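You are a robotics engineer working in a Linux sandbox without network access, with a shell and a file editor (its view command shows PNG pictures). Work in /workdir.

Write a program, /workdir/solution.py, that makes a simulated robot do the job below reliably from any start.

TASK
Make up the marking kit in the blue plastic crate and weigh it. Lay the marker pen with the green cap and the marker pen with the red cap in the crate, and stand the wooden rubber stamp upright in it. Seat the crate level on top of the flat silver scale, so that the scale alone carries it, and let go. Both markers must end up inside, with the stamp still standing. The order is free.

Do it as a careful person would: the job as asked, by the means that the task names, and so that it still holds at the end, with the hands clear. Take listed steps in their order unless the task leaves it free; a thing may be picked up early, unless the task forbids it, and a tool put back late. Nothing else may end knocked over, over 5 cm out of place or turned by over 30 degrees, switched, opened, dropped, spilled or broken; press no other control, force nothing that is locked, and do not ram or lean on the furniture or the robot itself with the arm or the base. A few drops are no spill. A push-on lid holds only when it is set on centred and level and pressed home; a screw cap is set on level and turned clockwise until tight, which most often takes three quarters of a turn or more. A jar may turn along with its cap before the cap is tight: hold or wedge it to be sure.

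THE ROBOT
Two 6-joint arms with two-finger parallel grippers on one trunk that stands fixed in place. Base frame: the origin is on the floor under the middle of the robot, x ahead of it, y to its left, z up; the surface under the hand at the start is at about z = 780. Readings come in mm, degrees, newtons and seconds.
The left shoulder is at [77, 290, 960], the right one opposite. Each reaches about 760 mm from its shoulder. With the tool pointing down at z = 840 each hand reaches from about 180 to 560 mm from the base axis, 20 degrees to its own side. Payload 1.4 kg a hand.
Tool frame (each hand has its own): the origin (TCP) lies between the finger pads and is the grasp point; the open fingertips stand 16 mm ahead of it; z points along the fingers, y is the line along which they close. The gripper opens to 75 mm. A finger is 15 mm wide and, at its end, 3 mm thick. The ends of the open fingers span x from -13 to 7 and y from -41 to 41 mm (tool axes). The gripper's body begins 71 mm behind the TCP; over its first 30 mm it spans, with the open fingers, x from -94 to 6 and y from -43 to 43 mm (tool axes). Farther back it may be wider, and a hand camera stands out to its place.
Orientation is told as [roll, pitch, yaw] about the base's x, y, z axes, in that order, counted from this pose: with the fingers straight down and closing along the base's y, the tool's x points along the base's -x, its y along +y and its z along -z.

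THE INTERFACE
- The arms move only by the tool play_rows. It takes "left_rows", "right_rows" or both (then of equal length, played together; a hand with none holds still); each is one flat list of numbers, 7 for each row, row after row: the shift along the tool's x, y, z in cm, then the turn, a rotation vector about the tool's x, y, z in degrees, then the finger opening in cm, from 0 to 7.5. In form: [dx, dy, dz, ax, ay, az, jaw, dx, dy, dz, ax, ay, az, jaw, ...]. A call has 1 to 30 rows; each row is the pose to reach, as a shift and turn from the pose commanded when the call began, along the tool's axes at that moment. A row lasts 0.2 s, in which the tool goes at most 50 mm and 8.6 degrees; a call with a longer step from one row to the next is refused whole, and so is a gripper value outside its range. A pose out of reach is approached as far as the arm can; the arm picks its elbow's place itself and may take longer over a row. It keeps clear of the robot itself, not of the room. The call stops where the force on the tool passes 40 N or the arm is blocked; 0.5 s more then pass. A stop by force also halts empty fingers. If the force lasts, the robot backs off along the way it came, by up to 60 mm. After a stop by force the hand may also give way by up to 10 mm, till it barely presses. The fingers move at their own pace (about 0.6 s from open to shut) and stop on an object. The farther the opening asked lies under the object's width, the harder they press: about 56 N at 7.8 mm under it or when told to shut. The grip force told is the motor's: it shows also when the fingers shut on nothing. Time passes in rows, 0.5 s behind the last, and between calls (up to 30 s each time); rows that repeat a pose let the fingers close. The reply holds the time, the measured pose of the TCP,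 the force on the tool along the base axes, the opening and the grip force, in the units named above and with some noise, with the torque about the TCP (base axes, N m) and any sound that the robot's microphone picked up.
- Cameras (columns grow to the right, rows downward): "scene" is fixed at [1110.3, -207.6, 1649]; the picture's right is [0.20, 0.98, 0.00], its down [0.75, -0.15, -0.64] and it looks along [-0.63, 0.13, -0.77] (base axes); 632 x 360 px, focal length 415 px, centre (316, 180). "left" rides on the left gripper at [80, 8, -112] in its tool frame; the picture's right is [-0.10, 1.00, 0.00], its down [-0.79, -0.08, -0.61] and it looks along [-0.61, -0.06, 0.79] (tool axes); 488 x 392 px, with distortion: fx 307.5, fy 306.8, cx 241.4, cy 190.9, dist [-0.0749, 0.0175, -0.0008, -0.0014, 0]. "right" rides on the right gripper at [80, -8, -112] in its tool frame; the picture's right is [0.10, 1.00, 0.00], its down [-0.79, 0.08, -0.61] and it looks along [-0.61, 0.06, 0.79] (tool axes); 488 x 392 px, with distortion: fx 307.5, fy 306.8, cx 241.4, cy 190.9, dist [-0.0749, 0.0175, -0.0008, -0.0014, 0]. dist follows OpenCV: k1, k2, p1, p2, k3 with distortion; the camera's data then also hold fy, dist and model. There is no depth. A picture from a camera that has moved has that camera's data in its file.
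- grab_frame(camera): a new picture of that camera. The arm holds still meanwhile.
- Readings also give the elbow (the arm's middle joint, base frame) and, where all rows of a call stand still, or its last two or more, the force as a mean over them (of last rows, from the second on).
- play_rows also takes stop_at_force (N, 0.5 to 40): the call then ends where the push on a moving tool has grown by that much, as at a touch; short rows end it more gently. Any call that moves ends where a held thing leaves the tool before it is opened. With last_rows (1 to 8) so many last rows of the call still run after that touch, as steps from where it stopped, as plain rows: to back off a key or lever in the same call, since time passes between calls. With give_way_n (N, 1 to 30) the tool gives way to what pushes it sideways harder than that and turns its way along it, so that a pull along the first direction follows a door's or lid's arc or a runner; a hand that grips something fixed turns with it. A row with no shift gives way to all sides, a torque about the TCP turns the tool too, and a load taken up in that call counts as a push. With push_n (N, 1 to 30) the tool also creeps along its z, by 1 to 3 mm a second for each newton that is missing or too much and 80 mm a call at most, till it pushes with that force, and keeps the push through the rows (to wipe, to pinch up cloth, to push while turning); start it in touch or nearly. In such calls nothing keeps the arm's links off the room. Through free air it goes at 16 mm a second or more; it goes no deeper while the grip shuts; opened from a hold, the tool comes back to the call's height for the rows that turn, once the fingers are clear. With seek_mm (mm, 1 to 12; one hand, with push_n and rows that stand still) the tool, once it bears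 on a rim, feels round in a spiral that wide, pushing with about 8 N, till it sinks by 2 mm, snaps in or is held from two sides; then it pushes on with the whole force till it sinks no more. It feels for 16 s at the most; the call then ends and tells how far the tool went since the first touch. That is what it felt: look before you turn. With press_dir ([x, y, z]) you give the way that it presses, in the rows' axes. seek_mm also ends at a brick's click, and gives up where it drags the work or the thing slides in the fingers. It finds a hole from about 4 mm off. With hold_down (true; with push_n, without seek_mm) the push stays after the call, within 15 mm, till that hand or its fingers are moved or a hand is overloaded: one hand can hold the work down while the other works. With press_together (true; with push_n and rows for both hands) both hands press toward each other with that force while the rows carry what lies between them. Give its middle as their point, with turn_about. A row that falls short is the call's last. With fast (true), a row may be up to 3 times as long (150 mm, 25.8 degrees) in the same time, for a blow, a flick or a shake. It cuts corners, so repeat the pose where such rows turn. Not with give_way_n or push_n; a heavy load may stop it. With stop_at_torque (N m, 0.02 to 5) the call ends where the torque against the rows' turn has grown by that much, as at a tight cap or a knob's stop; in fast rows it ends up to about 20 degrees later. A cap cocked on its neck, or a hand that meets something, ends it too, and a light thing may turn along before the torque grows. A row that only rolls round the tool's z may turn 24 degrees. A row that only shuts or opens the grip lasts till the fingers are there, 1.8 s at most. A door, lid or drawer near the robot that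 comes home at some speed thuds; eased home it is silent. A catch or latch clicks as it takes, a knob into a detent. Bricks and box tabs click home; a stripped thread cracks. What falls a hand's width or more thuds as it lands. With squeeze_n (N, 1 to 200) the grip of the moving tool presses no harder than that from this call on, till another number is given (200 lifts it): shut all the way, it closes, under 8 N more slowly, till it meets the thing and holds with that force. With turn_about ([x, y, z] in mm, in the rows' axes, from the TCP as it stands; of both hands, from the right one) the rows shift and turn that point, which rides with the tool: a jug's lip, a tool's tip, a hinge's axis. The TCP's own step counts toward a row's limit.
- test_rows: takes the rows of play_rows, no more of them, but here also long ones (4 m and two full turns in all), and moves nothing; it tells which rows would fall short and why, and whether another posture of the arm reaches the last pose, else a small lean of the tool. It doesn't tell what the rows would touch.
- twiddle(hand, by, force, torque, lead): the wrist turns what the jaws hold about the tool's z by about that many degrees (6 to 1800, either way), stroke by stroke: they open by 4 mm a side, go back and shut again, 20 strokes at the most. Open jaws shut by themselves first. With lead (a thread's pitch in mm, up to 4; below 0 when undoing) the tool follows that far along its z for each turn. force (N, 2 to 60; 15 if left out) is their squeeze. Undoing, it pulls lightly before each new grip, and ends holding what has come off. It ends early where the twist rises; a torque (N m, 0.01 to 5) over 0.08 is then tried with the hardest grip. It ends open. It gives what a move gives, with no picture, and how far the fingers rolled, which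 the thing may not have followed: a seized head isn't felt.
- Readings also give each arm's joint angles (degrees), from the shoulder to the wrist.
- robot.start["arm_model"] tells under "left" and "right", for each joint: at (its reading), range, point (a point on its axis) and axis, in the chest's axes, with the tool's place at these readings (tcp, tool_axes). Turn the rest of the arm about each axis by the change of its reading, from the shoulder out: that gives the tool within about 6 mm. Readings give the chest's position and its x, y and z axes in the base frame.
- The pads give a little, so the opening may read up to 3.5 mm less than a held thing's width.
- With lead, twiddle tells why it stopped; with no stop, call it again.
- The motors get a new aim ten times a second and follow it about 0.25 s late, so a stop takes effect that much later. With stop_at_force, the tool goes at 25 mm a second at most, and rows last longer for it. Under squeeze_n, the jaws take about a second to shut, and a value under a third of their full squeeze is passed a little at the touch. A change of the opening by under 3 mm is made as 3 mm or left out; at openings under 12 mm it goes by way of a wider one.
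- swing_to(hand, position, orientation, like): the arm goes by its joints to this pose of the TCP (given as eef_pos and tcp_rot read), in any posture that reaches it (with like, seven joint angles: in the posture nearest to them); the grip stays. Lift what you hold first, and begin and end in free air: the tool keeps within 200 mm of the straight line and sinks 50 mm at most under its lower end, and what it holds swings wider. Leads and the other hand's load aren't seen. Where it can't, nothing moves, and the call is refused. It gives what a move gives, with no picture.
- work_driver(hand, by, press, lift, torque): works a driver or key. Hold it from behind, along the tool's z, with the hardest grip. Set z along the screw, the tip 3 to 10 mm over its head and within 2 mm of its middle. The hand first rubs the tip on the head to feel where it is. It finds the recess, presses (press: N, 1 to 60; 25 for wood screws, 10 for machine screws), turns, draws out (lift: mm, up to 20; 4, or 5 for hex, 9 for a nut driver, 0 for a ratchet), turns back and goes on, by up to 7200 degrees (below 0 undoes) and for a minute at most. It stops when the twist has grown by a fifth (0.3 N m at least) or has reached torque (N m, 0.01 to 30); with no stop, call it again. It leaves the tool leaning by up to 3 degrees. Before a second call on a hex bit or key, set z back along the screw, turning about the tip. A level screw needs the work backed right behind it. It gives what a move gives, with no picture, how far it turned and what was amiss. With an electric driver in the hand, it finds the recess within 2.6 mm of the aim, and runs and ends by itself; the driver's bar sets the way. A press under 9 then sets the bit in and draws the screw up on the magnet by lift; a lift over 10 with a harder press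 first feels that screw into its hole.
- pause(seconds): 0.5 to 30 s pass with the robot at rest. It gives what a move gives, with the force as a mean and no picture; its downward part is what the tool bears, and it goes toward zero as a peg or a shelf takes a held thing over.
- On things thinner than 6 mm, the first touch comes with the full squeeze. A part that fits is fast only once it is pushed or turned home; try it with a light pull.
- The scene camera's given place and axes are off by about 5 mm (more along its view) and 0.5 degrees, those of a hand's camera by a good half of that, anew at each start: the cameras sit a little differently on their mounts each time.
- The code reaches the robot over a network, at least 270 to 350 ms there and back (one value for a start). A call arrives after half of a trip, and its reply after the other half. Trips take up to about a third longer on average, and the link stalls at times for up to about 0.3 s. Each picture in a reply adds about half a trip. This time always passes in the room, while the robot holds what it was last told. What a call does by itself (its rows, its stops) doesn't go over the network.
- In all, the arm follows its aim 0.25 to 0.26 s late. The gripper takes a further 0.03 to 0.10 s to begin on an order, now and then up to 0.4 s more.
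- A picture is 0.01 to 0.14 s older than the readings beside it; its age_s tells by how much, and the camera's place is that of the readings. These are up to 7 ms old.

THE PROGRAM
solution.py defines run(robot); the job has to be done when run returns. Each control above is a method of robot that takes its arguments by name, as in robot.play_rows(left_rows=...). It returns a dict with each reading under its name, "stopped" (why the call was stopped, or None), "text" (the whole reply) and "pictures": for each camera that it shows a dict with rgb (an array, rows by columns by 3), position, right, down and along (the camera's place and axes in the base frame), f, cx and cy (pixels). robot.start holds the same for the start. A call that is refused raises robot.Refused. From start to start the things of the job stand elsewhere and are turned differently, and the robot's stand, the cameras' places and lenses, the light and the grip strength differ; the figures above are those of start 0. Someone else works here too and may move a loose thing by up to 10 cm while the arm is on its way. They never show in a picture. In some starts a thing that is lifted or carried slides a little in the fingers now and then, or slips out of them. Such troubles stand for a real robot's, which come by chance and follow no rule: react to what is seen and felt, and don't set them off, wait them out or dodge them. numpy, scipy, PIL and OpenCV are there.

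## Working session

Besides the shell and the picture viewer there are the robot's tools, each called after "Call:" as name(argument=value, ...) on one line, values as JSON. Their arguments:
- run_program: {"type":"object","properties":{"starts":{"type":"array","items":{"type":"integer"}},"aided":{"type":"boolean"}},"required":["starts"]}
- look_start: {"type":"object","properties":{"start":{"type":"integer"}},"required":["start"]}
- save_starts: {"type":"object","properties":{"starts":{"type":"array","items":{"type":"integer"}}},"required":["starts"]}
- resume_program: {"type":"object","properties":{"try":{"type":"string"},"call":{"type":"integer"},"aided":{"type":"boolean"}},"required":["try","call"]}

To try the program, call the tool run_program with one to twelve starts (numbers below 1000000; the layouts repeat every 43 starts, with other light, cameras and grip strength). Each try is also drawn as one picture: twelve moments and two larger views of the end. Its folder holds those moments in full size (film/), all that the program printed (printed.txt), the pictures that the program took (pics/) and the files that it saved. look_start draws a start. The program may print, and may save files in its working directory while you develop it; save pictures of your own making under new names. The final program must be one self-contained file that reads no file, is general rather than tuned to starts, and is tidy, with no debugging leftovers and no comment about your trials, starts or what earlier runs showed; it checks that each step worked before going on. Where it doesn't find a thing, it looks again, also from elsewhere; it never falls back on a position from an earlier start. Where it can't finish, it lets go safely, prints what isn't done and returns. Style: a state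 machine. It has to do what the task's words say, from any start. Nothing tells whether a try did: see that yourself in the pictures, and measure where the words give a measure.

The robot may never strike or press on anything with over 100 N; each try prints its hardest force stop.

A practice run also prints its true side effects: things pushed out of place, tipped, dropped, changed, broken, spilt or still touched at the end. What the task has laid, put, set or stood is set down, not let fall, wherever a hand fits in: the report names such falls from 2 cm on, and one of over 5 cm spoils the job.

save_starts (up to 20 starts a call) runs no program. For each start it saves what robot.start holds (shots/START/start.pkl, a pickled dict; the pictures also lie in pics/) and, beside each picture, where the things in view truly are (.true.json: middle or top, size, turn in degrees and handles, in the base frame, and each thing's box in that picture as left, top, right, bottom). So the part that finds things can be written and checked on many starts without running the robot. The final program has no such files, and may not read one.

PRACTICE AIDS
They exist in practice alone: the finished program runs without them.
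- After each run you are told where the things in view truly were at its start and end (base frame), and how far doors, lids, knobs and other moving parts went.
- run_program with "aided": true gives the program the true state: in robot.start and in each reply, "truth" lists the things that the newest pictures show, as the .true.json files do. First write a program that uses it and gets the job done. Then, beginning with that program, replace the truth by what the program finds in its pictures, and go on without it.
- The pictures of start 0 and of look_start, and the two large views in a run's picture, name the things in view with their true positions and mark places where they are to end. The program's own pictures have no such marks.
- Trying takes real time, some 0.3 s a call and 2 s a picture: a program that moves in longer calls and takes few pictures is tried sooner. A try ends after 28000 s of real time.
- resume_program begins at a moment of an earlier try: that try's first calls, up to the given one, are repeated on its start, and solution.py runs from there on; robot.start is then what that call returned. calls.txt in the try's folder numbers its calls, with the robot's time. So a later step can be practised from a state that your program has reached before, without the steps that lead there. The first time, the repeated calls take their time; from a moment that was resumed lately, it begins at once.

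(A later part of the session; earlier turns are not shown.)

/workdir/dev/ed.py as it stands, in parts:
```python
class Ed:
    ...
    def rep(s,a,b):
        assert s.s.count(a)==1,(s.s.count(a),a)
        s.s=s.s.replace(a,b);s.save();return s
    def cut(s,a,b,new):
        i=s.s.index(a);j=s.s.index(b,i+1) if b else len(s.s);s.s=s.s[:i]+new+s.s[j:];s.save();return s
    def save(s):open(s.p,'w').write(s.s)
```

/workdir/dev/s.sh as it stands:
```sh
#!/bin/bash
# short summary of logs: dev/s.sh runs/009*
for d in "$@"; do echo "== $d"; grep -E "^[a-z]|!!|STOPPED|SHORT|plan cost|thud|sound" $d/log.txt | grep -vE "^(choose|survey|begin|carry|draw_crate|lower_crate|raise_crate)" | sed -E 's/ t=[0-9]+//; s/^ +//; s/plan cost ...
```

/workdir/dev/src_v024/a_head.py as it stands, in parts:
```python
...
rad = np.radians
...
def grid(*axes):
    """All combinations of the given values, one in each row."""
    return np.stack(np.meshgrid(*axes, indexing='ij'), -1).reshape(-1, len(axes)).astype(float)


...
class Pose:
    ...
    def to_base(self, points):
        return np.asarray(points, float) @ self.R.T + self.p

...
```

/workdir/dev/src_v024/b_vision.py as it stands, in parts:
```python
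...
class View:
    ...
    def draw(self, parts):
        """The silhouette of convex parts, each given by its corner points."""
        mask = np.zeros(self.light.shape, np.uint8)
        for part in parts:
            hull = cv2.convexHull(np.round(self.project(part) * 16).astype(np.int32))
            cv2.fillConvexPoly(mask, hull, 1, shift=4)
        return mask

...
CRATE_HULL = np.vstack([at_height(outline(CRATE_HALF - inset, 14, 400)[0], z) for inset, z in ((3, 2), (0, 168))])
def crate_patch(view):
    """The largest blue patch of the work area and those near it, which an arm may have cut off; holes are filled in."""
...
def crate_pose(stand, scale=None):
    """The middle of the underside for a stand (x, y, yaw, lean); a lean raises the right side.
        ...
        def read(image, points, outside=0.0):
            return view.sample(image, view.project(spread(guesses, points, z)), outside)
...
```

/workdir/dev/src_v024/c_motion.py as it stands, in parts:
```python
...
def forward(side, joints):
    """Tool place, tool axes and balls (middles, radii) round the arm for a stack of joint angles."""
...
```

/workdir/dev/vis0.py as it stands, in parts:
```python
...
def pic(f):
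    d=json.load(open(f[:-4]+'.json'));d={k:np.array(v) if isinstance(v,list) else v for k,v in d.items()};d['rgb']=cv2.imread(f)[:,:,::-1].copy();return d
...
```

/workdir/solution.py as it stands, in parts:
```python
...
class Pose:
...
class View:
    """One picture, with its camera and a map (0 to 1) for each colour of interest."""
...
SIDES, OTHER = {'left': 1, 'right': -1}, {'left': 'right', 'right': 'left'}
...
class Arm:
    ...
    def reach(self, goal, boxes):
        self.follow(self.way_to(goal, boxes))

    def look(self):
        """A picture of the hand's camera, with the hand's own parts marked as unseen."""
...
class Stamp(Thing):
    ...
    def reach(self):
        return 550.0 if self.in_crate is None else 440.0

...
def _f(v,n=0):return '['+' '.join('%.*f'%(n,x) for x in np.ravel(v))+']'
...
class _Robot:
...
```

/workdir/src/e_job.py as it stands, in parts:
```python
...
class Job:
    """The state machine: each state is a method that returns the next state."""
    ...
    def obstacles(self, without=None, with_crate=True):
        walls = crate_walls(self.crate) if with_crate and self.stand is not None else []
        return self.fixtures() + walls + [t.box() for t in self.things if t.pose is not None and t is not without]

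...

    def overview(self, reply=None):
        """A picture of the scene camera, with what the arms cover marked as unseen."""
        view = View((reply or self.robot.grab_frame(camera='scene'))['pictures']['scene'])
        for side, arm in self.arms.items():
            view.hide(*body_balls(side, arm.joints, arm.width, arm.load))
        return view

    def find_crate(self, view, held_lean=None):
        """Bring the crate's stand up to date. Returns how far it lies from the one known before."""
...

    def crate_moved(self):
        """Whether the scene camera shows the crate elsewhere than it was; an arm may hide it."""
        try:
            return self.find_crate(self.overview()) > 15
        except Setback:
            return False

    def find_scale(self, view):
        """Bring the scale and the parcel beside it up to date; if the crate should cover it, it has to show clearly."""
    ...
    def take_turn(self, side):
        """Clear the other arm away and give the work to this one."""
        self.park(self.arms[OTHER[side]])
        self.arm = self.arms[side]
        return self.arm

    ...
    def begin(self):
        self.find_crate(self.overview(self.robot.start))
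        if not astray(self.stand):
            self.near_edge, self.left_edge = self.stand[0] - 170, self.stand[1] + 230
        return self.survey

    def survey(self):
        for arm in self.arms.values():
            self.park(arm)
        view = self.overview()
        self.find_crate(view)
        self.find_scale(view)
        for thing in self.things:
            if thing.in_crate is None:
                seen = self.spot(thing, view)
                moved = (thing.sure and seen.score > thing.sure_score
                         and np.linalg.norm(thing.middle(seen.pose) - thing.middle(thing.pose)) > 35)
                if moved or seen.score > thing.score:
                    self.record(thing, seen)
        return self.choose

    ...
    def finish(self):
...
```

```bash
cd /workdir; dev/s.sh runs/025_*; for s in 29 72; do sed -n '1,/^pick/p' runs/025_start$s/log.txt | grep -E "^(tow|grip)|plan_|crate \[|n=2[0-9] |n=1[0-9] .*w -?[0-9]\.|spot red" | cut -c1-130; done
```

```text
== runs/025_start29
tow_crate #5 ;tow_crate #16 ;tow_crate #27 ;tow_crate #38 ;grip_crate #48 ;grip_crate #68 ;pick #86 green;c 1.8 tilt 17  [317 -210 796] r sq40 roll -7;set_down #100 ;c 1.4 tilt 17 at [-20 -40 21];pick #110 red;c 4.4 tilt 17  [536 386 795] l sq40 roll -7;set_down #124 ;c 2.0 tilt 15 at [-20 40 21];pick #133 stamp;c 6.9 tilt 15  [382 460 797] l sq40 roll 0;set_down #147 ;c 6.7 tilt 15 at [57 60 12];grip_crate #156 ;check_kit #192 ;finish #197 ;

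== runs/025_start72
tow_crate #5 ;tow_crate #16 ;tow_crate #26 ;tow_crate #37 ;search #47 green;grip_crate #49 ;grip_crate #75 ;pick #94 green;c 3.4 tilt 17  [325 -208 807] r sq40 roll -7;set_down #108 ;c 2.1 tilt 23 at [-21 -3 21];pick #118 red;c 4.1 tilt 17  [534 381 795] l sq40 roll -7;set_down #132 ;c 2.2 tilt 17 at [-120 -43 21];pick #141 stamp;c 3.4 tilt 30  [383 456 796] l sq40 roll 0;set_down #155 ;c 2.6 tilt 30 at [60 40 12];grip_crate #164 ;check_kit #200 ;finish #205 ;

   crate [946.8 299.5 -46.2 0.0] err [-5 2 -1] 1.8 tilt 0
   crate [946.8 299.5 -46.2 0.0] err [-5 2 -1] 1.8 tilt 0
   spot red 0.76 [538 380 789] yaw -7 up 1.0 err [-12 5] -7 | true [550 375 789] tilt 0
tow_crate #5 t=10 
   plan_tow left 21.6 [762 339 942] tilt 67 stroke [-61 -104 0]
   #7 l n=20 at [720 339 1002] off [-3 -1 2] [-0 0 0] F [-6 -1 -0] w 0.0
   #12 l n=21 at [722 254 948] off [19 20 32] [1 -7 3] F [9 3 0] w 0.0
   #13 l n=10 at [714 252 991] off [-0 -2 -12] [-0 1 -0] F [8 -1 -1] w 0.0
   #14 l n=22 at [218 431 1064] off [4 2 -1] [0 -0 0] F [2 -0 2] w 0.0
   crate [919.5 273.1 -38.2 0.0] err [-5 3 -1] 0.8 tilt 0
   spot red 0.77 [538 379 789] yaw -7 up 1.0 err [-12 4] -7 | true [550 375 789] tilt 0
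tow_crate #16 t=45 
   plan_tow left 12.9 [729 286 937] tilt 58 stroke [-64 -101 0]
   #18 l n=21 at [693 281 999] off [-3 -1 0] [0 0 -0] F [-13 2 -3] w 0.0
   #23 l n=21 at [687 200 944] off [17 13 29] [-0 -6 2] F [6 1 3] w 0.0
   #24 l n=10 at [679 200 990] off [-1 1 -13] [0 1 -0] F [4 -1 -1] w 0.0
   #25 l n=23 at [215 431 1065] off [1 1 1] [0 -0 0] F [2 -0 2] w 0.0
   crate [883.7 218.7 -34.9 0.0] err [-3 1 -2] 0.1 tilt 0
   spot red 0.77 [538 379 789] yaw -7 up 1.0 err [-12 4] -7 | true [550 375 789] tilt 0
tow_crate #27 t=75 
   plan_tow left 6.2 [692 221 934] tilt 52 stroke [-76 -93 0]
   #29 l n=22 at [658 216 999] off [-4 1 2] [0 0 -0] F [-7 2 -3] w 0.0
   #34 l n=21 at [640 138 934] off [21 11 23] [-1 -5 2] F [8 0 3] w 0.0
   #36 l n=24 at [217 432 1065] off [3 3 1] [1 -0 0] F [2 -0 2] w 0.0
   crate [820.1 193.3 -22.4 0.0] err [-3 4 0] -1.4 tilt 0
   spot red 0.76 [538 379 789] yaw -7 up 1.0 err [-12 4] -7 | true [550 375 789] tilt 0
tow_crate #38 t=106 
   plan_tow left 5.9 [632 148 931] tilt 46 stroke [-71 -96 0]
   #40 l n=22 at [606 142 998] off [0 0 3] [-0 0 -0] F [-0 1 1] w 0.0
   #44 l n=21 at [586 62 932] off [25 10 24] [-1 -6 3] F [4 3 2] w 0.0
   #46 l n=25 at [216 431 1067] off [2 2 2] [1 -0 0] F [2 -0 2] w 0.0
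   crate [754.2 152.4 -11.3 0.0] err [-6 4 0] -1.3 tilt 0
   spot red 0.77 [539 379 789] yaw -8 up 1.0 err [-11 4] -8 | true [550 375 789] tilt 0
grip_crate #48 t=136 
   plan_crate_grip 1.5 [-100 -144 145] tilt 55
   plan_crate_grip inf [-160 -144 152] tilt 60
   #50 l n=27 at [597 47 992] off [-1 0 5] [-0 -0 0] F [-6 3 0] w 74.5
   crate [753.2 152.8 -11.0 0.0] err [-7 5 0] -1.0 tilt 0
   crate [753.8 152.2 -11.2 0.0] err [-6 5 0] -1.2 tilt 0
   crate [683.2 165.2 -10.3 0.0] err [-8 5 0] -1.3 tilt 0 scale [510 -125] stamp 0
   crate [602.1 182.9 -7.2 0.0] err [-8 6 0] -1.2 tilt 0 scale [510 -125] stamp 0
   crate [553.8 187.3 -5.3 0.0] err [-9 5 0] -0.3 tilt 0 scale [510 -125] stamp 0
   #66 l n=22 at [213 429 1061] off [-1 -0 -4] [-0 0 1] F [0 -1 -2] w 74.5
   crate [553.8 187.3 -5.3 0.0] err [-9 5 0] -0.3 tilt 0
   spot red 0.76 [538 379 789] yaw -7 up 1.0 err [-12 4] -7 | true [550 375 789] tilt 0
grip_crate #68 t=176 
   plan_crate_grip 0.5 [-50 -144 145] tilt 25
   plan_crate_grip 2.7 [-100 -144 145] tilt 60
   #70 r n=28 at [409 64 988] off [2 -2 3] [0 -0 -0] F [-4 -9 -2] w 75.1
   crate [552.5 187.8 -4.9 0.0] err [-11 6 0] 0.1 tilt 0
   crate [559.1 196.2 -6.4 0.0] err [-8 6 0] -0.4 tilt 0
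   crate [491.8 175.1 -3.9 0.0] err [-12 6 0] -0.9 tilt 0 scale [510 -125] stamp 0
   crate [466.0 174.4 -1.3 0.0] err [-13 7 0] -1.3 tilt 0 scale [510 -125] stamp 0
   #84 r n=25 at [214 -428 1061] off [0 1 -4] [0 0 -0] F [1 0 -2] w 74.8
   crate [465.8 173.3 -0.8 0.0] err [-13 6 0] -0.8 tilt 0
   spot red 0.77 [539 379 789] yaw -8 up 1.0 err [-11 4] -8 | true [550 375 789] tilt 0
   crate [937.8 299.3 -48.4 0.0] err [-14 1 -1] -0.4 tilt 0
   crate [937.8 299.3 -48.4 0.0] err [-14 1 -1] -0.4 tilt 0
   spot red 0.93 [538 380 789] yaw -2 up 1.0 err [-12 5] -2 | true [550 375 789] tilt 0
tow_crate #5 t=10 
   plan_tow left 22.1 [754 346 940] tilt 64 stroke [-65 -101 0]
   #7 l n=20 at [716 349 1004] off [-1 1 4] [-0 -0 0] F [-8 -1 -2] w 0.0
   #12 l n=21 at [711 262 947] off [19 20 31] [1 -6 3] F [8 4 1] w 0.0
   #13 l n=10 at [702 261 991] off [-1 -1 -13] [-0 1 -0] F [-1 -1 -3] w 0.0
   #14 l n=22 at [215 430 1065] off [1 1 1] [0 -1 0] F [2 -1 2] w 0.0
   crate [906.9 268.0 -39.7 0.0] err [-14 1 -1] -0.7 tilt 0
   spot red 0.93 [538 380 789] yaw -2 up 1.0 err [-12 5] -2 | true [550 375 789] tilt 0
tow_crate #16 t=44 
   plan_tow left 12.2 [716 286 935] tilt 55 stroke [-48 -110 0]
   #18 l n=21 at [681 283 997] off [-3 0 -0] [-0 0 -0] F [-7 1 -2] w 0.0
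   #22 l n=21 at [689 194 945] off [18 16 26] [1 -5 3] F [11 -0 1] w 0.0
   #24 l n=23 at [216 433 1065] off [2 4 1] [1 -0 0] F [2 0 2] w 0.0
   crate [877.6 220.3 -32.8 0.0] err [-15 1 -2] -0.8 tilt 0
   spot red 0.93 [538 380 789] yaw -2 up 1.0 err [-12 5] -2 | true [550 375 789] tilt 0
tow_crate #26 t=73 
   plan_tow left 6.2 [686 215 934] tilt 52 stroke [-72 -96 0]
   #28 l n=22 at [653 207 999] off [-3 -1 2] [-0 0 -0] F [-7 2 -2] w 0.0
   #33 l n=21 at [640 132 939] off [23 12 28] [-1 -6 3] F [7 1 4] w 0.0
   #34 l n=10 at [633 130 987] off [-1 -1 -13] [0 1 -0] F [-1 1 -3] w 0.0
   #35 l n=24 at [216 431 1066] off [2 1 1] [1 -0 0] F [2 1 1] w 0.0
   crate [819.7 194.9 -20.7 0.0] err [-15 3 0] -0.7 tilt 0
   spot red 0.93 [538 380 789] yaw -2 up 1.0 err [-12 5] -2 | true [550 375 789] tilt 0
tow_crate #37 t=104 
   plan_tow left 6.0 [634 144 932] tilt 49 stroke [-69 -98 0]
   #39 l n=22 at [603 139 996] off [-3 2 -0] [-0 1 -0] F [-6 3 -1] w 0.0
   #43 l n=21 at [591 59 938] off [22 11 24] [-1 -6 3] F [4 2 1] w 0.0
   #45 l n=25 at [216 432 1066] off [2 3 1] [0 -0 0] F [2 0 2] w 0.0
   crate [762.4 154.2 -10.8 0.0] err [-12 3 0] -0.8 tilt 0
   spot red 0.91 [539 381 789] yaw -3 up 1.0 err [-11 6] -3 | true [550 375 789] tilt 0
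grip_crate #49 t=140 
   plan_crate_grip 1.5 [-100 -144 145] tilt 55
   plan_crate_grip inf [-160 -144 152] tilt 60
   #53 l n=27 at [606 47 994] off [-1 -0 7] [-0 -0 -0] F [-6 4 -1] w 74.9
   crate [762.3 154.0 -10.8 0.0] err [-12 3 0] -0.8 tilt 0
   crate [762.2 152.8 -10.5 0.0] err [-12 3 0] -0.5 tilt 0
   #60 l n=10 at [573 34 928] off [8 -0 5] [2 -2 -3] F [10 -4 1] w 9.9
   crate [693.0 159.5 -9.9 0.0] err [-13 3 0] -0.9 tilt 0 scale [510 -125] stamp 0
   #62 l n=10 at [497 36 927] off [7 -1 5] [2 -1 -3] F [7 -3 2] w 9.9
   crate [609.4 173.0 -5.8 0.0] err [-11 6 0] -0.8 tilt 0 scale [510 -125] stamp 0
   crate [555.5 178.2 -2.2 0.0] err [-10 9 0] -2.2 tilt 0 scale [510 -125] stamp 0
   crate [549.2 174.9 -0.5 0.0] err [-12 10 0] -2.5 tilt 0 scale [510 -125] stamp 0
   crate [554.2 171.5 0.6 0.0] err [-11 10 0] -2.4 tilt 0 scale [510 -125] stamp 0
   #73 l n=25 at [216 430 1067] off [2 1 2] [0 -0 0] F [3 -0 2] w 74.9
   crate [553.1 169.0 1.3 0.0] err [-12 8 0] -1.7 tilt 0
   spot red 0.92 [539 380 789] yaw -4 up 1.0 err [-11 5] -4 | true [550 375 789] tilt 0
grip_crate #75 t=188 
   plan_crate_grip 1.0 [-60 -144 145] tilt 30
   plan_crate_grip 1.5 [-100 -144 145] tilt 55
   #77 r n=26 at [423 31 989] off [-0 -1 2] [0 0 -0] F [2 3 2] w 74.9
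   crate [553.7 171.9 0.8 0.0] err [-11 11 0] -2.2 tilt 0
   crate [559.2 182.7 -0.6 0.0] err [-10 11 0] -2.6 tilt 0
   #84 r n=10 at [395 16 924] off [11 6 5] [4 -1 -2] F [6 3 -0] w 9.9
   crate [503.6 165.1 -2.1 0.0] err [-12 10 0] -1.1 tilt 0 scale [510 -125] stamp 0
   crate [474.1 167.7 -0.0 0.0] err [-13 10 0] -0.0 tilt 0 scale [510 -125] stamp 0
   crate [473.8 167.1 0.0 0.0] err [-13 9 0] 0.0 tilt 0
   spot red 0.91 [539 380 789] yaw -4 up 1.0 err [-11 5] -4 | true [550 375 789] tilt 0
```

View /workdir/runs/025_start29/film.png

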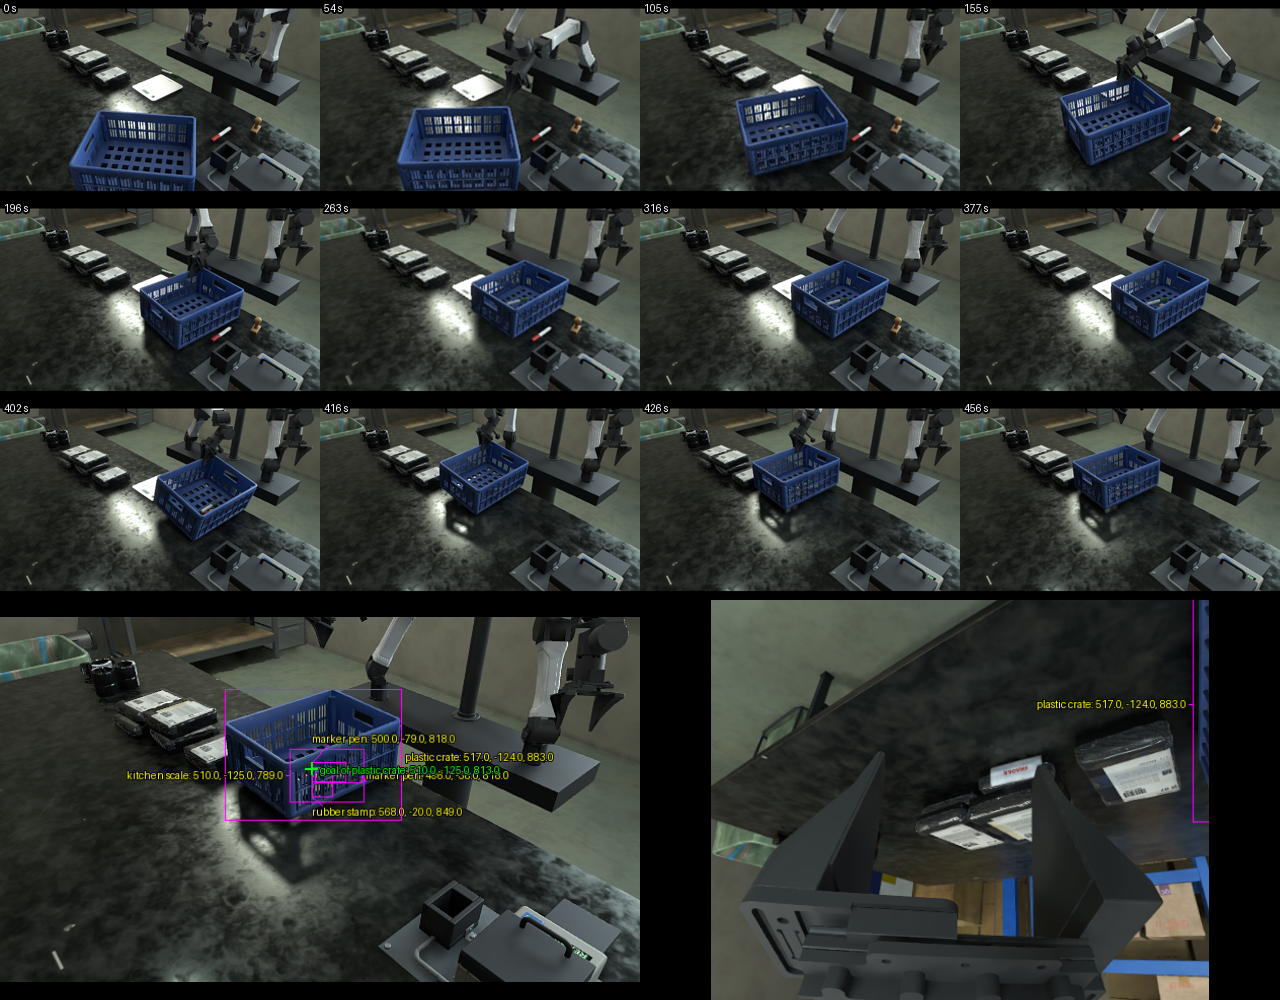

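```bash
cd /workdir; cp -r src dev/src_v025; cat > dev/t8.py <<'E'
exec(open('dev/hp.py').read())
J=rad(grid([-35,-28,-20],[-25,-15,-5,5,15],[40,50,60,70,80,90],[60,70,80],[90],[0]))
pl,ax,_=forward('left',J)
cam=pl+ax@np.array([80,8,-112.]);ca=np.array([[-.1,1,0],[-.79,-.08,-.61],[-.61,-.06,.79]]).T
pts=np.vstack([crate_pose([x,y,0,0]).to_base(CRATE_HULL) for x,y in((470,0),(600,50),(700,100),(560,190))])
res=[]
for j,p,a,c in zip(J,pl,ax,cam):
    l=(pts-c)@(a@ca);u=l[:,0]/l[:,2]*307+241;v=l[:,1]/l[:,2]*307+191
    ok=(l[:,2]>0)&(u>0)&(u<488)&(v>0)&(v<250)
    if p[2]>1080 and p[1]>60:res.append((ok.mean().round(2),np.degrees(j).round().tolist(),p.round().tolist()))
for r in sorted(res)[::-1][:6]:print(r)
E
python3 dev/t8.py
```

```text
(np.float64(0.88), [-28.0, -15.0, 90.0, 80.0, 90.0, 0.0], [267.0, 190.0, 1100.0])
(np.float64(0.84), [-20.0, -15.0, 90.0, 80.0, 90.0, 0.0], [280.0, 220.0, 1100.0])
(np.float64(0.81), [-35.0, -15.0, 90.0, 80.0, 90.0, 0.0], [252.0, 166.0, 1100.0])
(np.float64(0.78), [-28.0, -5.0, 80.0, 80.0, 90.0, 0.0], [307.0, 169.0, 1108.0])
(np.float64(0.78), [-28.0, -25.0, 90.0, 80.0, 90.0, 0.0], [243.0, 203.0, 1135.0])
(np.float64(0.77), [-20.0, -5.0, 80.0, 80.0, 90.0, 0.0], [323.0, 204.0, 1108.0])
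```

```bash
cd /workdir; python3 - <<'E'
import sys;sys.path.insert(0,'dev')
from ed import Ed
e=Ed('src/e_job.py')
e.rep('''YAWS = ''','''LOOKOUT = {side: Pose(*forward(side, rad([-28 * sign, -20, 88, 80, 90, 0]))[:2]) for side, sign in SIDES.items()}
YAWS = ''')
e.rep('''    def overview(self, reply=None):
        """A picture of the scene camera, with what the arms cover marked as unseen."""
        view = View((reply or self.robot.grab_frame(camera='scene'))['pictures']['scene'])
''','''    def overview(self):
        """A picture of the scene camera, with what the arms cover marked as unseen."""
        view = View(self.robot.grab_frame(camera='scene')['pictures']['scene'])
''')
e.rep('''    def crate_moved(self):
''','''    def seek_crate(self, view):
        """Find the crate in a picture or, failing that, from a hand held high; the hands take turns at it."""
        try:
            self.find_crate(view)
        except Setback:
            arm = self.take_turn('right' if self.setbacks % 2 else 'left')
            arm.reach(LOOKOUT[arm.side], self.obstacles())
            self.find_crate(arm.look())

    def crate_moved(self):
''')
e.rep("        self.find_crate(self.overview(self.robot.start))\n","        self.seek_crate(self.overview())\n")
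e.rep('''        self.find_crate(view)
        self.find_scale(view)
''','''        self.seek_crate(view)
        self.find_scale(view)
''')
E
dev/build.sh dev; cat >> solution.py <<'E'
def run(robot):
    job=Job(_Robot(robot))
    v=job.overview();job.find_crate(v);print('scene',_f(job.stand*[1,1,57.3,1]))
    v.colour['blue']*=0
    for k in(0,1):
        job.stand=None;job.setbacks=k
        try:job.seek_crate(v);print('hand',_f(job.stand*[1,1,57.3,1]))
        except Setback as e:print(e)
    job.finish()
E
```

```text
1788 solution.py
```

Call:
run_program(starts=[0,10,18], aided=true)

```text
start 0: the program ran to its end; ended at 21 s after 11 calls; force stops 0; side effects: none; picture: runs/026_start0/film.png
truly, at the start (base frame, mm): marker pen middle [373.0, -314.0, 789.0], turned 159.0 degrees; route crate top [616.0, -50.0, 792.0], turned 0.0 degrees; marker pen middle [564.0, 260.0, 789.0], turned -67.0 degrees; rubber stamp middle [397.0, 147.0, 819.0], turned -112.0 degrees; plastic crate middle [616.0, -50.0, 865.0], turned 0.0 degrees; kitchen scale middle [610.0, -350.0, 789.0], turned -92.0 degrees; kitchen scale tare button middle [517.0, -414.0, 799.0], slid to -0.0 (shut 0.0, open 2.0)
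truly, at the end (base frame, mm): marker pen middle [373.0, -314.0, 789.0], turned 159.0 degrees; route crate top [616.0, -50.0, 792.0], turned 0.0 degrees; marker pen middle [564.0, 260.0, 789.0], turned -67.0 degrees; rubber stamp middle [397.0, 147.0, 819.0], turned -112.0 degrees; plastic crate middle [616.0, -50.0, 865.0], turned 0.0 degrees; kitchen scale middle [610.0, -350.0, 789.0], turned -92.0 degrees; kitchen scale tare button middle [517.0, -414.0, 799.0], slid to -0.0 (shut 0.0, open 2.0)
truly, parts that move: kitchen scale tare button slides from 0 (shut) to 2 (open) mm: -0 at the start, -0 to -0 on the way, -0 at the end
scene [615 -55 -0 0]
hand [640 -69 -4 0]
hand [613 -55 -0 0]
Not done: the green marker is not in the crate as it should be; the red marker is not in the crate as it should be; the stamp is not in the crate as it should be; the crate is not seated on the scale

start 10: the program ran to its end; ended at 21 s after 11 calls; force stops 0; side effects: none; picture: runs/026_start10/film.png
truly, at the start (base frame, mm): marker pen middle [503.0, -394.0, 789.0], turned 111.0 degrees; route crate top [726.0, 15.0, 792.0], turned -170.0 degrees; marker pen middle [691.0, 248.0, 789.0], turned 24.0 degrees; rubber stamp middle [694.0, 349.0, 819.0], turned -27.0 degrees; plastic crate middle [726.0, 15.0, 865.0], turned -170.0 degrees; kitchen scale middle [768.0, -288.0, 789.0], turned 90.0 degrees
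truly, at the end (base frame, mm): marker pen middle [503.0, -394.0, 789.0], turned 111.0 degrees; route crate top [726.0, 15.0, 792.0], turned -170.0 degrees; marker pen middle [691.0, 248.0, 789.0], turned 24.0 degrees; rubber stamp middle [694.0, 349.0, 819.0], turned -27.0 degrees; plastic crate middle [726.0, 15.0, 865.0], turned -170.0 degrees; kitchen scale middle [768.0, -288.0, 789.0], turned 90.0 degrees
scene [723 7 11 0]
hand [699 -56 -77 0]
the crate is not in sight
Not done: the green marker is not in the crate as it should be; the red marker is not in the crate as it should be; the stamp is not in the crate as it should be; the crate is not seated on the scale

start 18: the program ran to its end; ended at 21 s after 11 calls; force stops 0; side effects: none; picture: runs/026_start18/film.png
truly, at the start (base frame, mm): marker pen middle [279.0, -410.0, 789.0], turned 68.0 degrees; route crate top [497.0, -50.0, 792.0], turned 0.0 degrees; marker pen middle [594.0, 221.0, 789.0], turned 134.0 degrees; rubber stamp middle [300.0, 197.0, 819.0], turned -91.0 degrees; plastic crate middle [497.0, -50.0, 865.0], turned 0.0 degrees; kitchen scale middle [497.0, -320.0, 789.0], turned 90.0 degrees; kitchen scale tare button middle [587.0, -252.0, 799.0], slid to -0.0 (shut 0.0, open 2.0)
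truly, at the end (base frame, mm): marker pen middle [279.0, -410.0, 789.0], turned 68.0 degrees; route crate top [497.0, -50.0, 792.0], turned 0.0 degrees; marker pen middle [594.0, 221.0, 789.0], turned 134.0 degrees; rubber stamp middle [300.0, 197.0, 819.0], turned -91.0 degrees; plastic crate middle [497.0, -50.0, 865.0], turned 0.0 degrees; kitchen scale middle [497.0, -320.0, 789.0], turned 90.0 degrees
truly, parts that move: kitchen scale tare button slides from 0 (shut) to 2 (open) mm: -0 at the start, -0 to -0 on the way, -0 at the end
scene [514 -50 -1 0]
hand [478 -41 -4 0]
hand [497 -18 -8 0]
Not done: the green marker is not in the crate as it should be; the red marker is not in the crate as it should be; the stamp is not in the crate as it should be; the crate is not seated on the scale
```

```bash
cd /workdir; cat > dev/t9.py <<'E'
exec(open('dev/hp.py').read())
from PIL import Image
rows=[]
for d,st in (('runs/026_start0',(616,-50,0)),('runs/026_start10',(726,15,10)),('runs/026_start18',(497,-50,0))):
    r=[]
    for f in sorted(glob.glob(d+'/pics/*[lt].png')):
        if '/000' in f:continue
        p=pic(f);v=View(p);m,_=crate_patch(v);im=np.array(p['rgb']).copy()
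        for mask,c in((m,(255,255,0)),(v.draw([crate_pose([st[0],st[1],rad(st[2]),0]).to_base(CRATE_HULL)]),(255,0,0))):
            if mask is not None:cv2.drawContours(im,cv2.findContours(mask.astype(np.uint8),1,1)[0],-1,c,1)
        r.append(im)
    rows.append(np.vstack(r))
Image.fromarray(np.hstack(rows)).save('dev/v.png')
E
python3 dev/t9.py
```

```text
(no output)
```

View /workdir/dev/v.png

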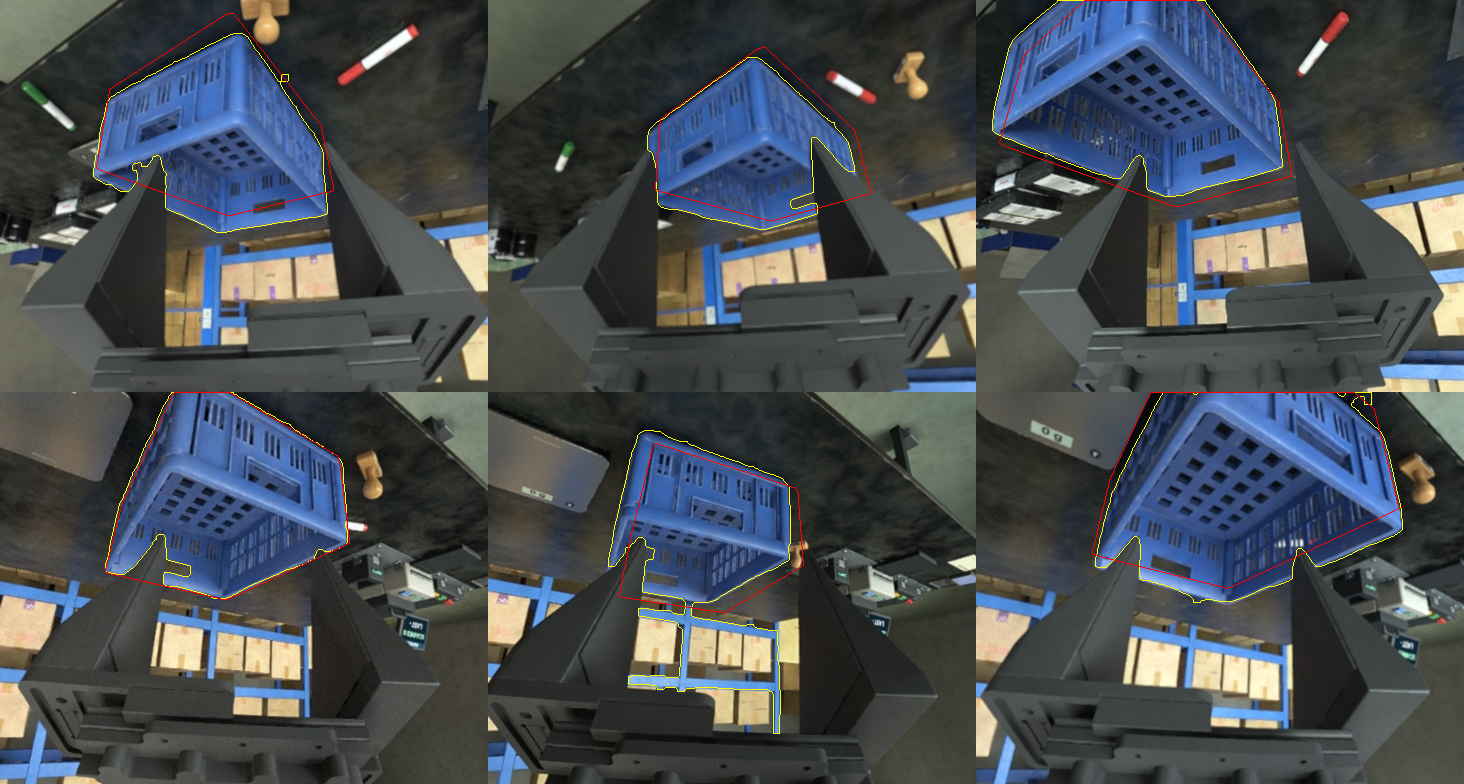

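```bash
cd /workdir; python3 - <<'E'
import sys;sys.path.insert(0,'dev')
from ed import Ed
e=Ed('src/e_job.py')
e.cut('    def seek_crate(','    def crate_moved(','''    def seek_crate(self, view):
        """Find the crate in a picture or, failing that, from both hands held high, which have to agree."""
        try:
            self.find_crate(view)
        except Setback:
            changes = []
            for side in SIDES:
                self.take_turn(side).reach(LOOKOUT[side], self.obstacles())
                changes.append(self.find_crate(self.arm.look()))
            if changes[-1] > 60:
                raise

''')
E
dev/build.sh; python3 -m pyflakes solution.py 2>&1 | head; python3 - <<'E'
import ast,re,collections
s=open('/workdir/solution.py').read();t=ast.parse(s)
words=collections.Counter(re.findall(r'[A-Za-z_]\w*',s))
names=set()
for n in ast.walk(t):
    if isinstance(n,(ast.FunctionDef,ast.ClassDef)):names.add(n.name)
    if isinstance(n,ast.Name) and isinstance(n.ctx,ast.Store):names.add(n.id)
    if isinstance(n,ast.Attribute) and isinstance(n.ctx,ast.Store):names.add(n.attr)
    if isinstance(n,ast.arg):names.add(n.arg)
print('once:',[n for n in names if words[n]<2])
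for f in ast.walk(t):
    if isinstance(f,ast.FunctionDef):
        st={n.id for n in ast.walk(f) if isinstance(n,ast.Name) and isinstance(n.ctx,ast.Store)}|{a.arg for a in f.args.args}
        ld={n.id for n in ast.walk(f) if isinstance(n,ast.Name) and isinstance(n.ctx,ast.Load)}
        u=st-ld-{'_','self'}
        if u:print(f.name,u)
print('long lines',[(i+1,len(l)) for i,l in enumerate(s.split('\n')) if len(l)>125])
print([l for l in s.split('\n') if '#' in l])
E
```

```text
1700 solution.py
python3.13: No module named pyflakes
once: ['__matmul__']
retreat {'axes'}
long lines [(481, 133), (482, 126), (799, 126), (1043, 127), (1090, 128), (1107, 126), (1277, 128), (1332, 127), (1373, 128), (1539, 126)]
['# ---------------------------------------------------------------- geometry', '# ---------------------------------------------------------------- seeing', '# ---------------------------------------------------------------- the arms', '# ---------------------------------------------------------------- planning', '# ---------------------------------------------------------------- the job', '    # ---- what is known', '    # ---- looking', '    # ---- moving', '    # ---- states: getting to know the bench', '    # ---- states: the markers and the stamp', '    # ---- states: the crate', '    # ---- states: the end']
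```

```bash
cd /workdir; awk 'length>120 {print FILENAME":"FNR": "$0}' src/*.py
```

```text
src/b_vision.py:81:         """The middles of a colour's patches within the work area, with an area between two bounds; the largest first."""
src/b_vision.py:188:     """The flat rounded rectangle at height z, near a middle and clear of a box, whose edges show best: (pose, score)."""
src/b_vision.py:357:     firsts = [min(grid([-12, 0, 12], [-12, 0, 12], [yaw], [0]), key=cost) for yaw in range(0, 180 if rest == 'upright' else 360, 30)]
src/b_vision.py:358:     fit, _ = min((simplex(cost, first, [6, 6, 15, 15], 60) for first in sorted(firsts, key=cost)[:4]), key=lambda fit: fit[1])
src/c_motion.py:41:     middles = [knuckle - 65 * under + 5 * link, wrist, elbow] + [wrist - back * direction(dip) for back in (60, 120, 180)]
src/c_motion.py:73:     balls += [(-44, 0, -120, 32), (-44, 0, -160, 34), (20, 0, -118, 10), (50, 0, -115, 10), (82, 8 * SIDES[side], -114, 21)]
src/d_plan.py:86:                 for axis, half, easy, leans in (('y', 31, 10, (-33, -22, -11, 0, 11, 22, 33)), ('x', 16, 5, (-16, -8, 8, 16)))
src/d_plan.py:148:                 + 4 * ramp(height, 22, 0) ** 2 + 1.5 * ramp(slack[able], rad(14), 0) ** 2 + 3 * ramp(slack[able], rad(4), 0))
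src/d_plan.py:215:                 side, places, axes, thing.retreat(axes), boxes, room.spots[0, 2], thing.jaw - 8, thing.balls(hold), 45, 14)
src/d_plan.py:228:             landing = plan_set_down(side, thing, grasp.tool.inverse() @ grasp.thing, room, boxes, best.cost - grasp.cost)
src/d_plan.py:296:     costs = (((dx + 25 * far) / 25) ** 2 + ((dy - 10) / 30) ** 2 + (yaw / rad(4)) ** 2 + ((yaw - yaw_now) / rad(12)) ** 2
src/d_plan.py:322:         return np.min([gaps(spread(stand + share * (stands - stand), rim, TABLE + 9), 0, boxes) for share in shares], (0, 2))
src/d_plan.py:330:             costs += (np.maximum(65 - free, 0) / 18) ** 2 + (np.maximum(min(50, *room([thing.box()], [0])) - free, 0) / 3) ** 2
src/d_plan.py:345:     free = gaps(local[:, None] + balls[:, :3] @ np.swapaxes(local_axes, 1, 2), balls[:, 3], crate_walls(Pose(np.zeros(3))))
src/d_plan.py:365:     """The cost and the first stroke of the best straight pull at a corner, which the crate trails, to beside the scale."""
src/d_plan.py:377:         costs.append(crowding + (np.maximum(x - 640, 0) / 60) ** 2 + ((y - scale.p[1] - 300) / 50) ** 2 + (yaws / rad(10)) ** 2)
src/d_plan.py:383:     """The arm, the pose of its shut fingers hooked over the rim in a corner, and the stroke that tows the crate nearer."""
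src/d_plan.py:394:                      + rate(side, places + 20 * UP, axes, wall_retreat(axes), boxes + crate_walls(crate), TABLE, 0.0, room=15)
src/e_job.py:80:                 and support_margin(self.scale, self.stand[:2]) > 45 and parcel_gap(self.stand[None], self.parcels)[0] > 4)
src/e_job.py:161:         scale, score = fit_plate(view, SCALE_HALF, TABLE + SCALE_HEIGHT, middle, 270 if self.scale is None else 160, crate)
src/e_job.py:164:             label, score = fit_plate(view, LABEL_HALF, TABLE + PARCEL_HEIGHT, scale.p + [100, -250, 0], 150, crate, bright=True)
src/e_job.py:219:             costs = ((CRATE_SPOTS[:, :2] - BEST_SPOTS[thing.name]) ** 2).sum(-1) / 90 ** 2 + np.cos(CRATE_SPOTS[:, 3]) ** 2 / 2
src/e_job.py:260:             elsewhere = change.R[2, 2] < 0.95 or np.linalg.norm(now.p - thing.pose.p) > 45 or now.angle_to(thing.pose) > rad(20)
src/e_job.py:363:         """Take the first thing that is fairly easy to move, or else the easiest; rather rake one that is hard to get."""
src/e_job.py:426:         self.landing = plan_set_down(arm.side, thing, self.hold, self.room_for(arm.side, thing, into_crate), self.obstacles())
src/e_job.py:583:         print('Not done: ' + '; '.join(lacking) if lacking else 'Done: the kit is in the crate, and the crate on the scale.')
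```

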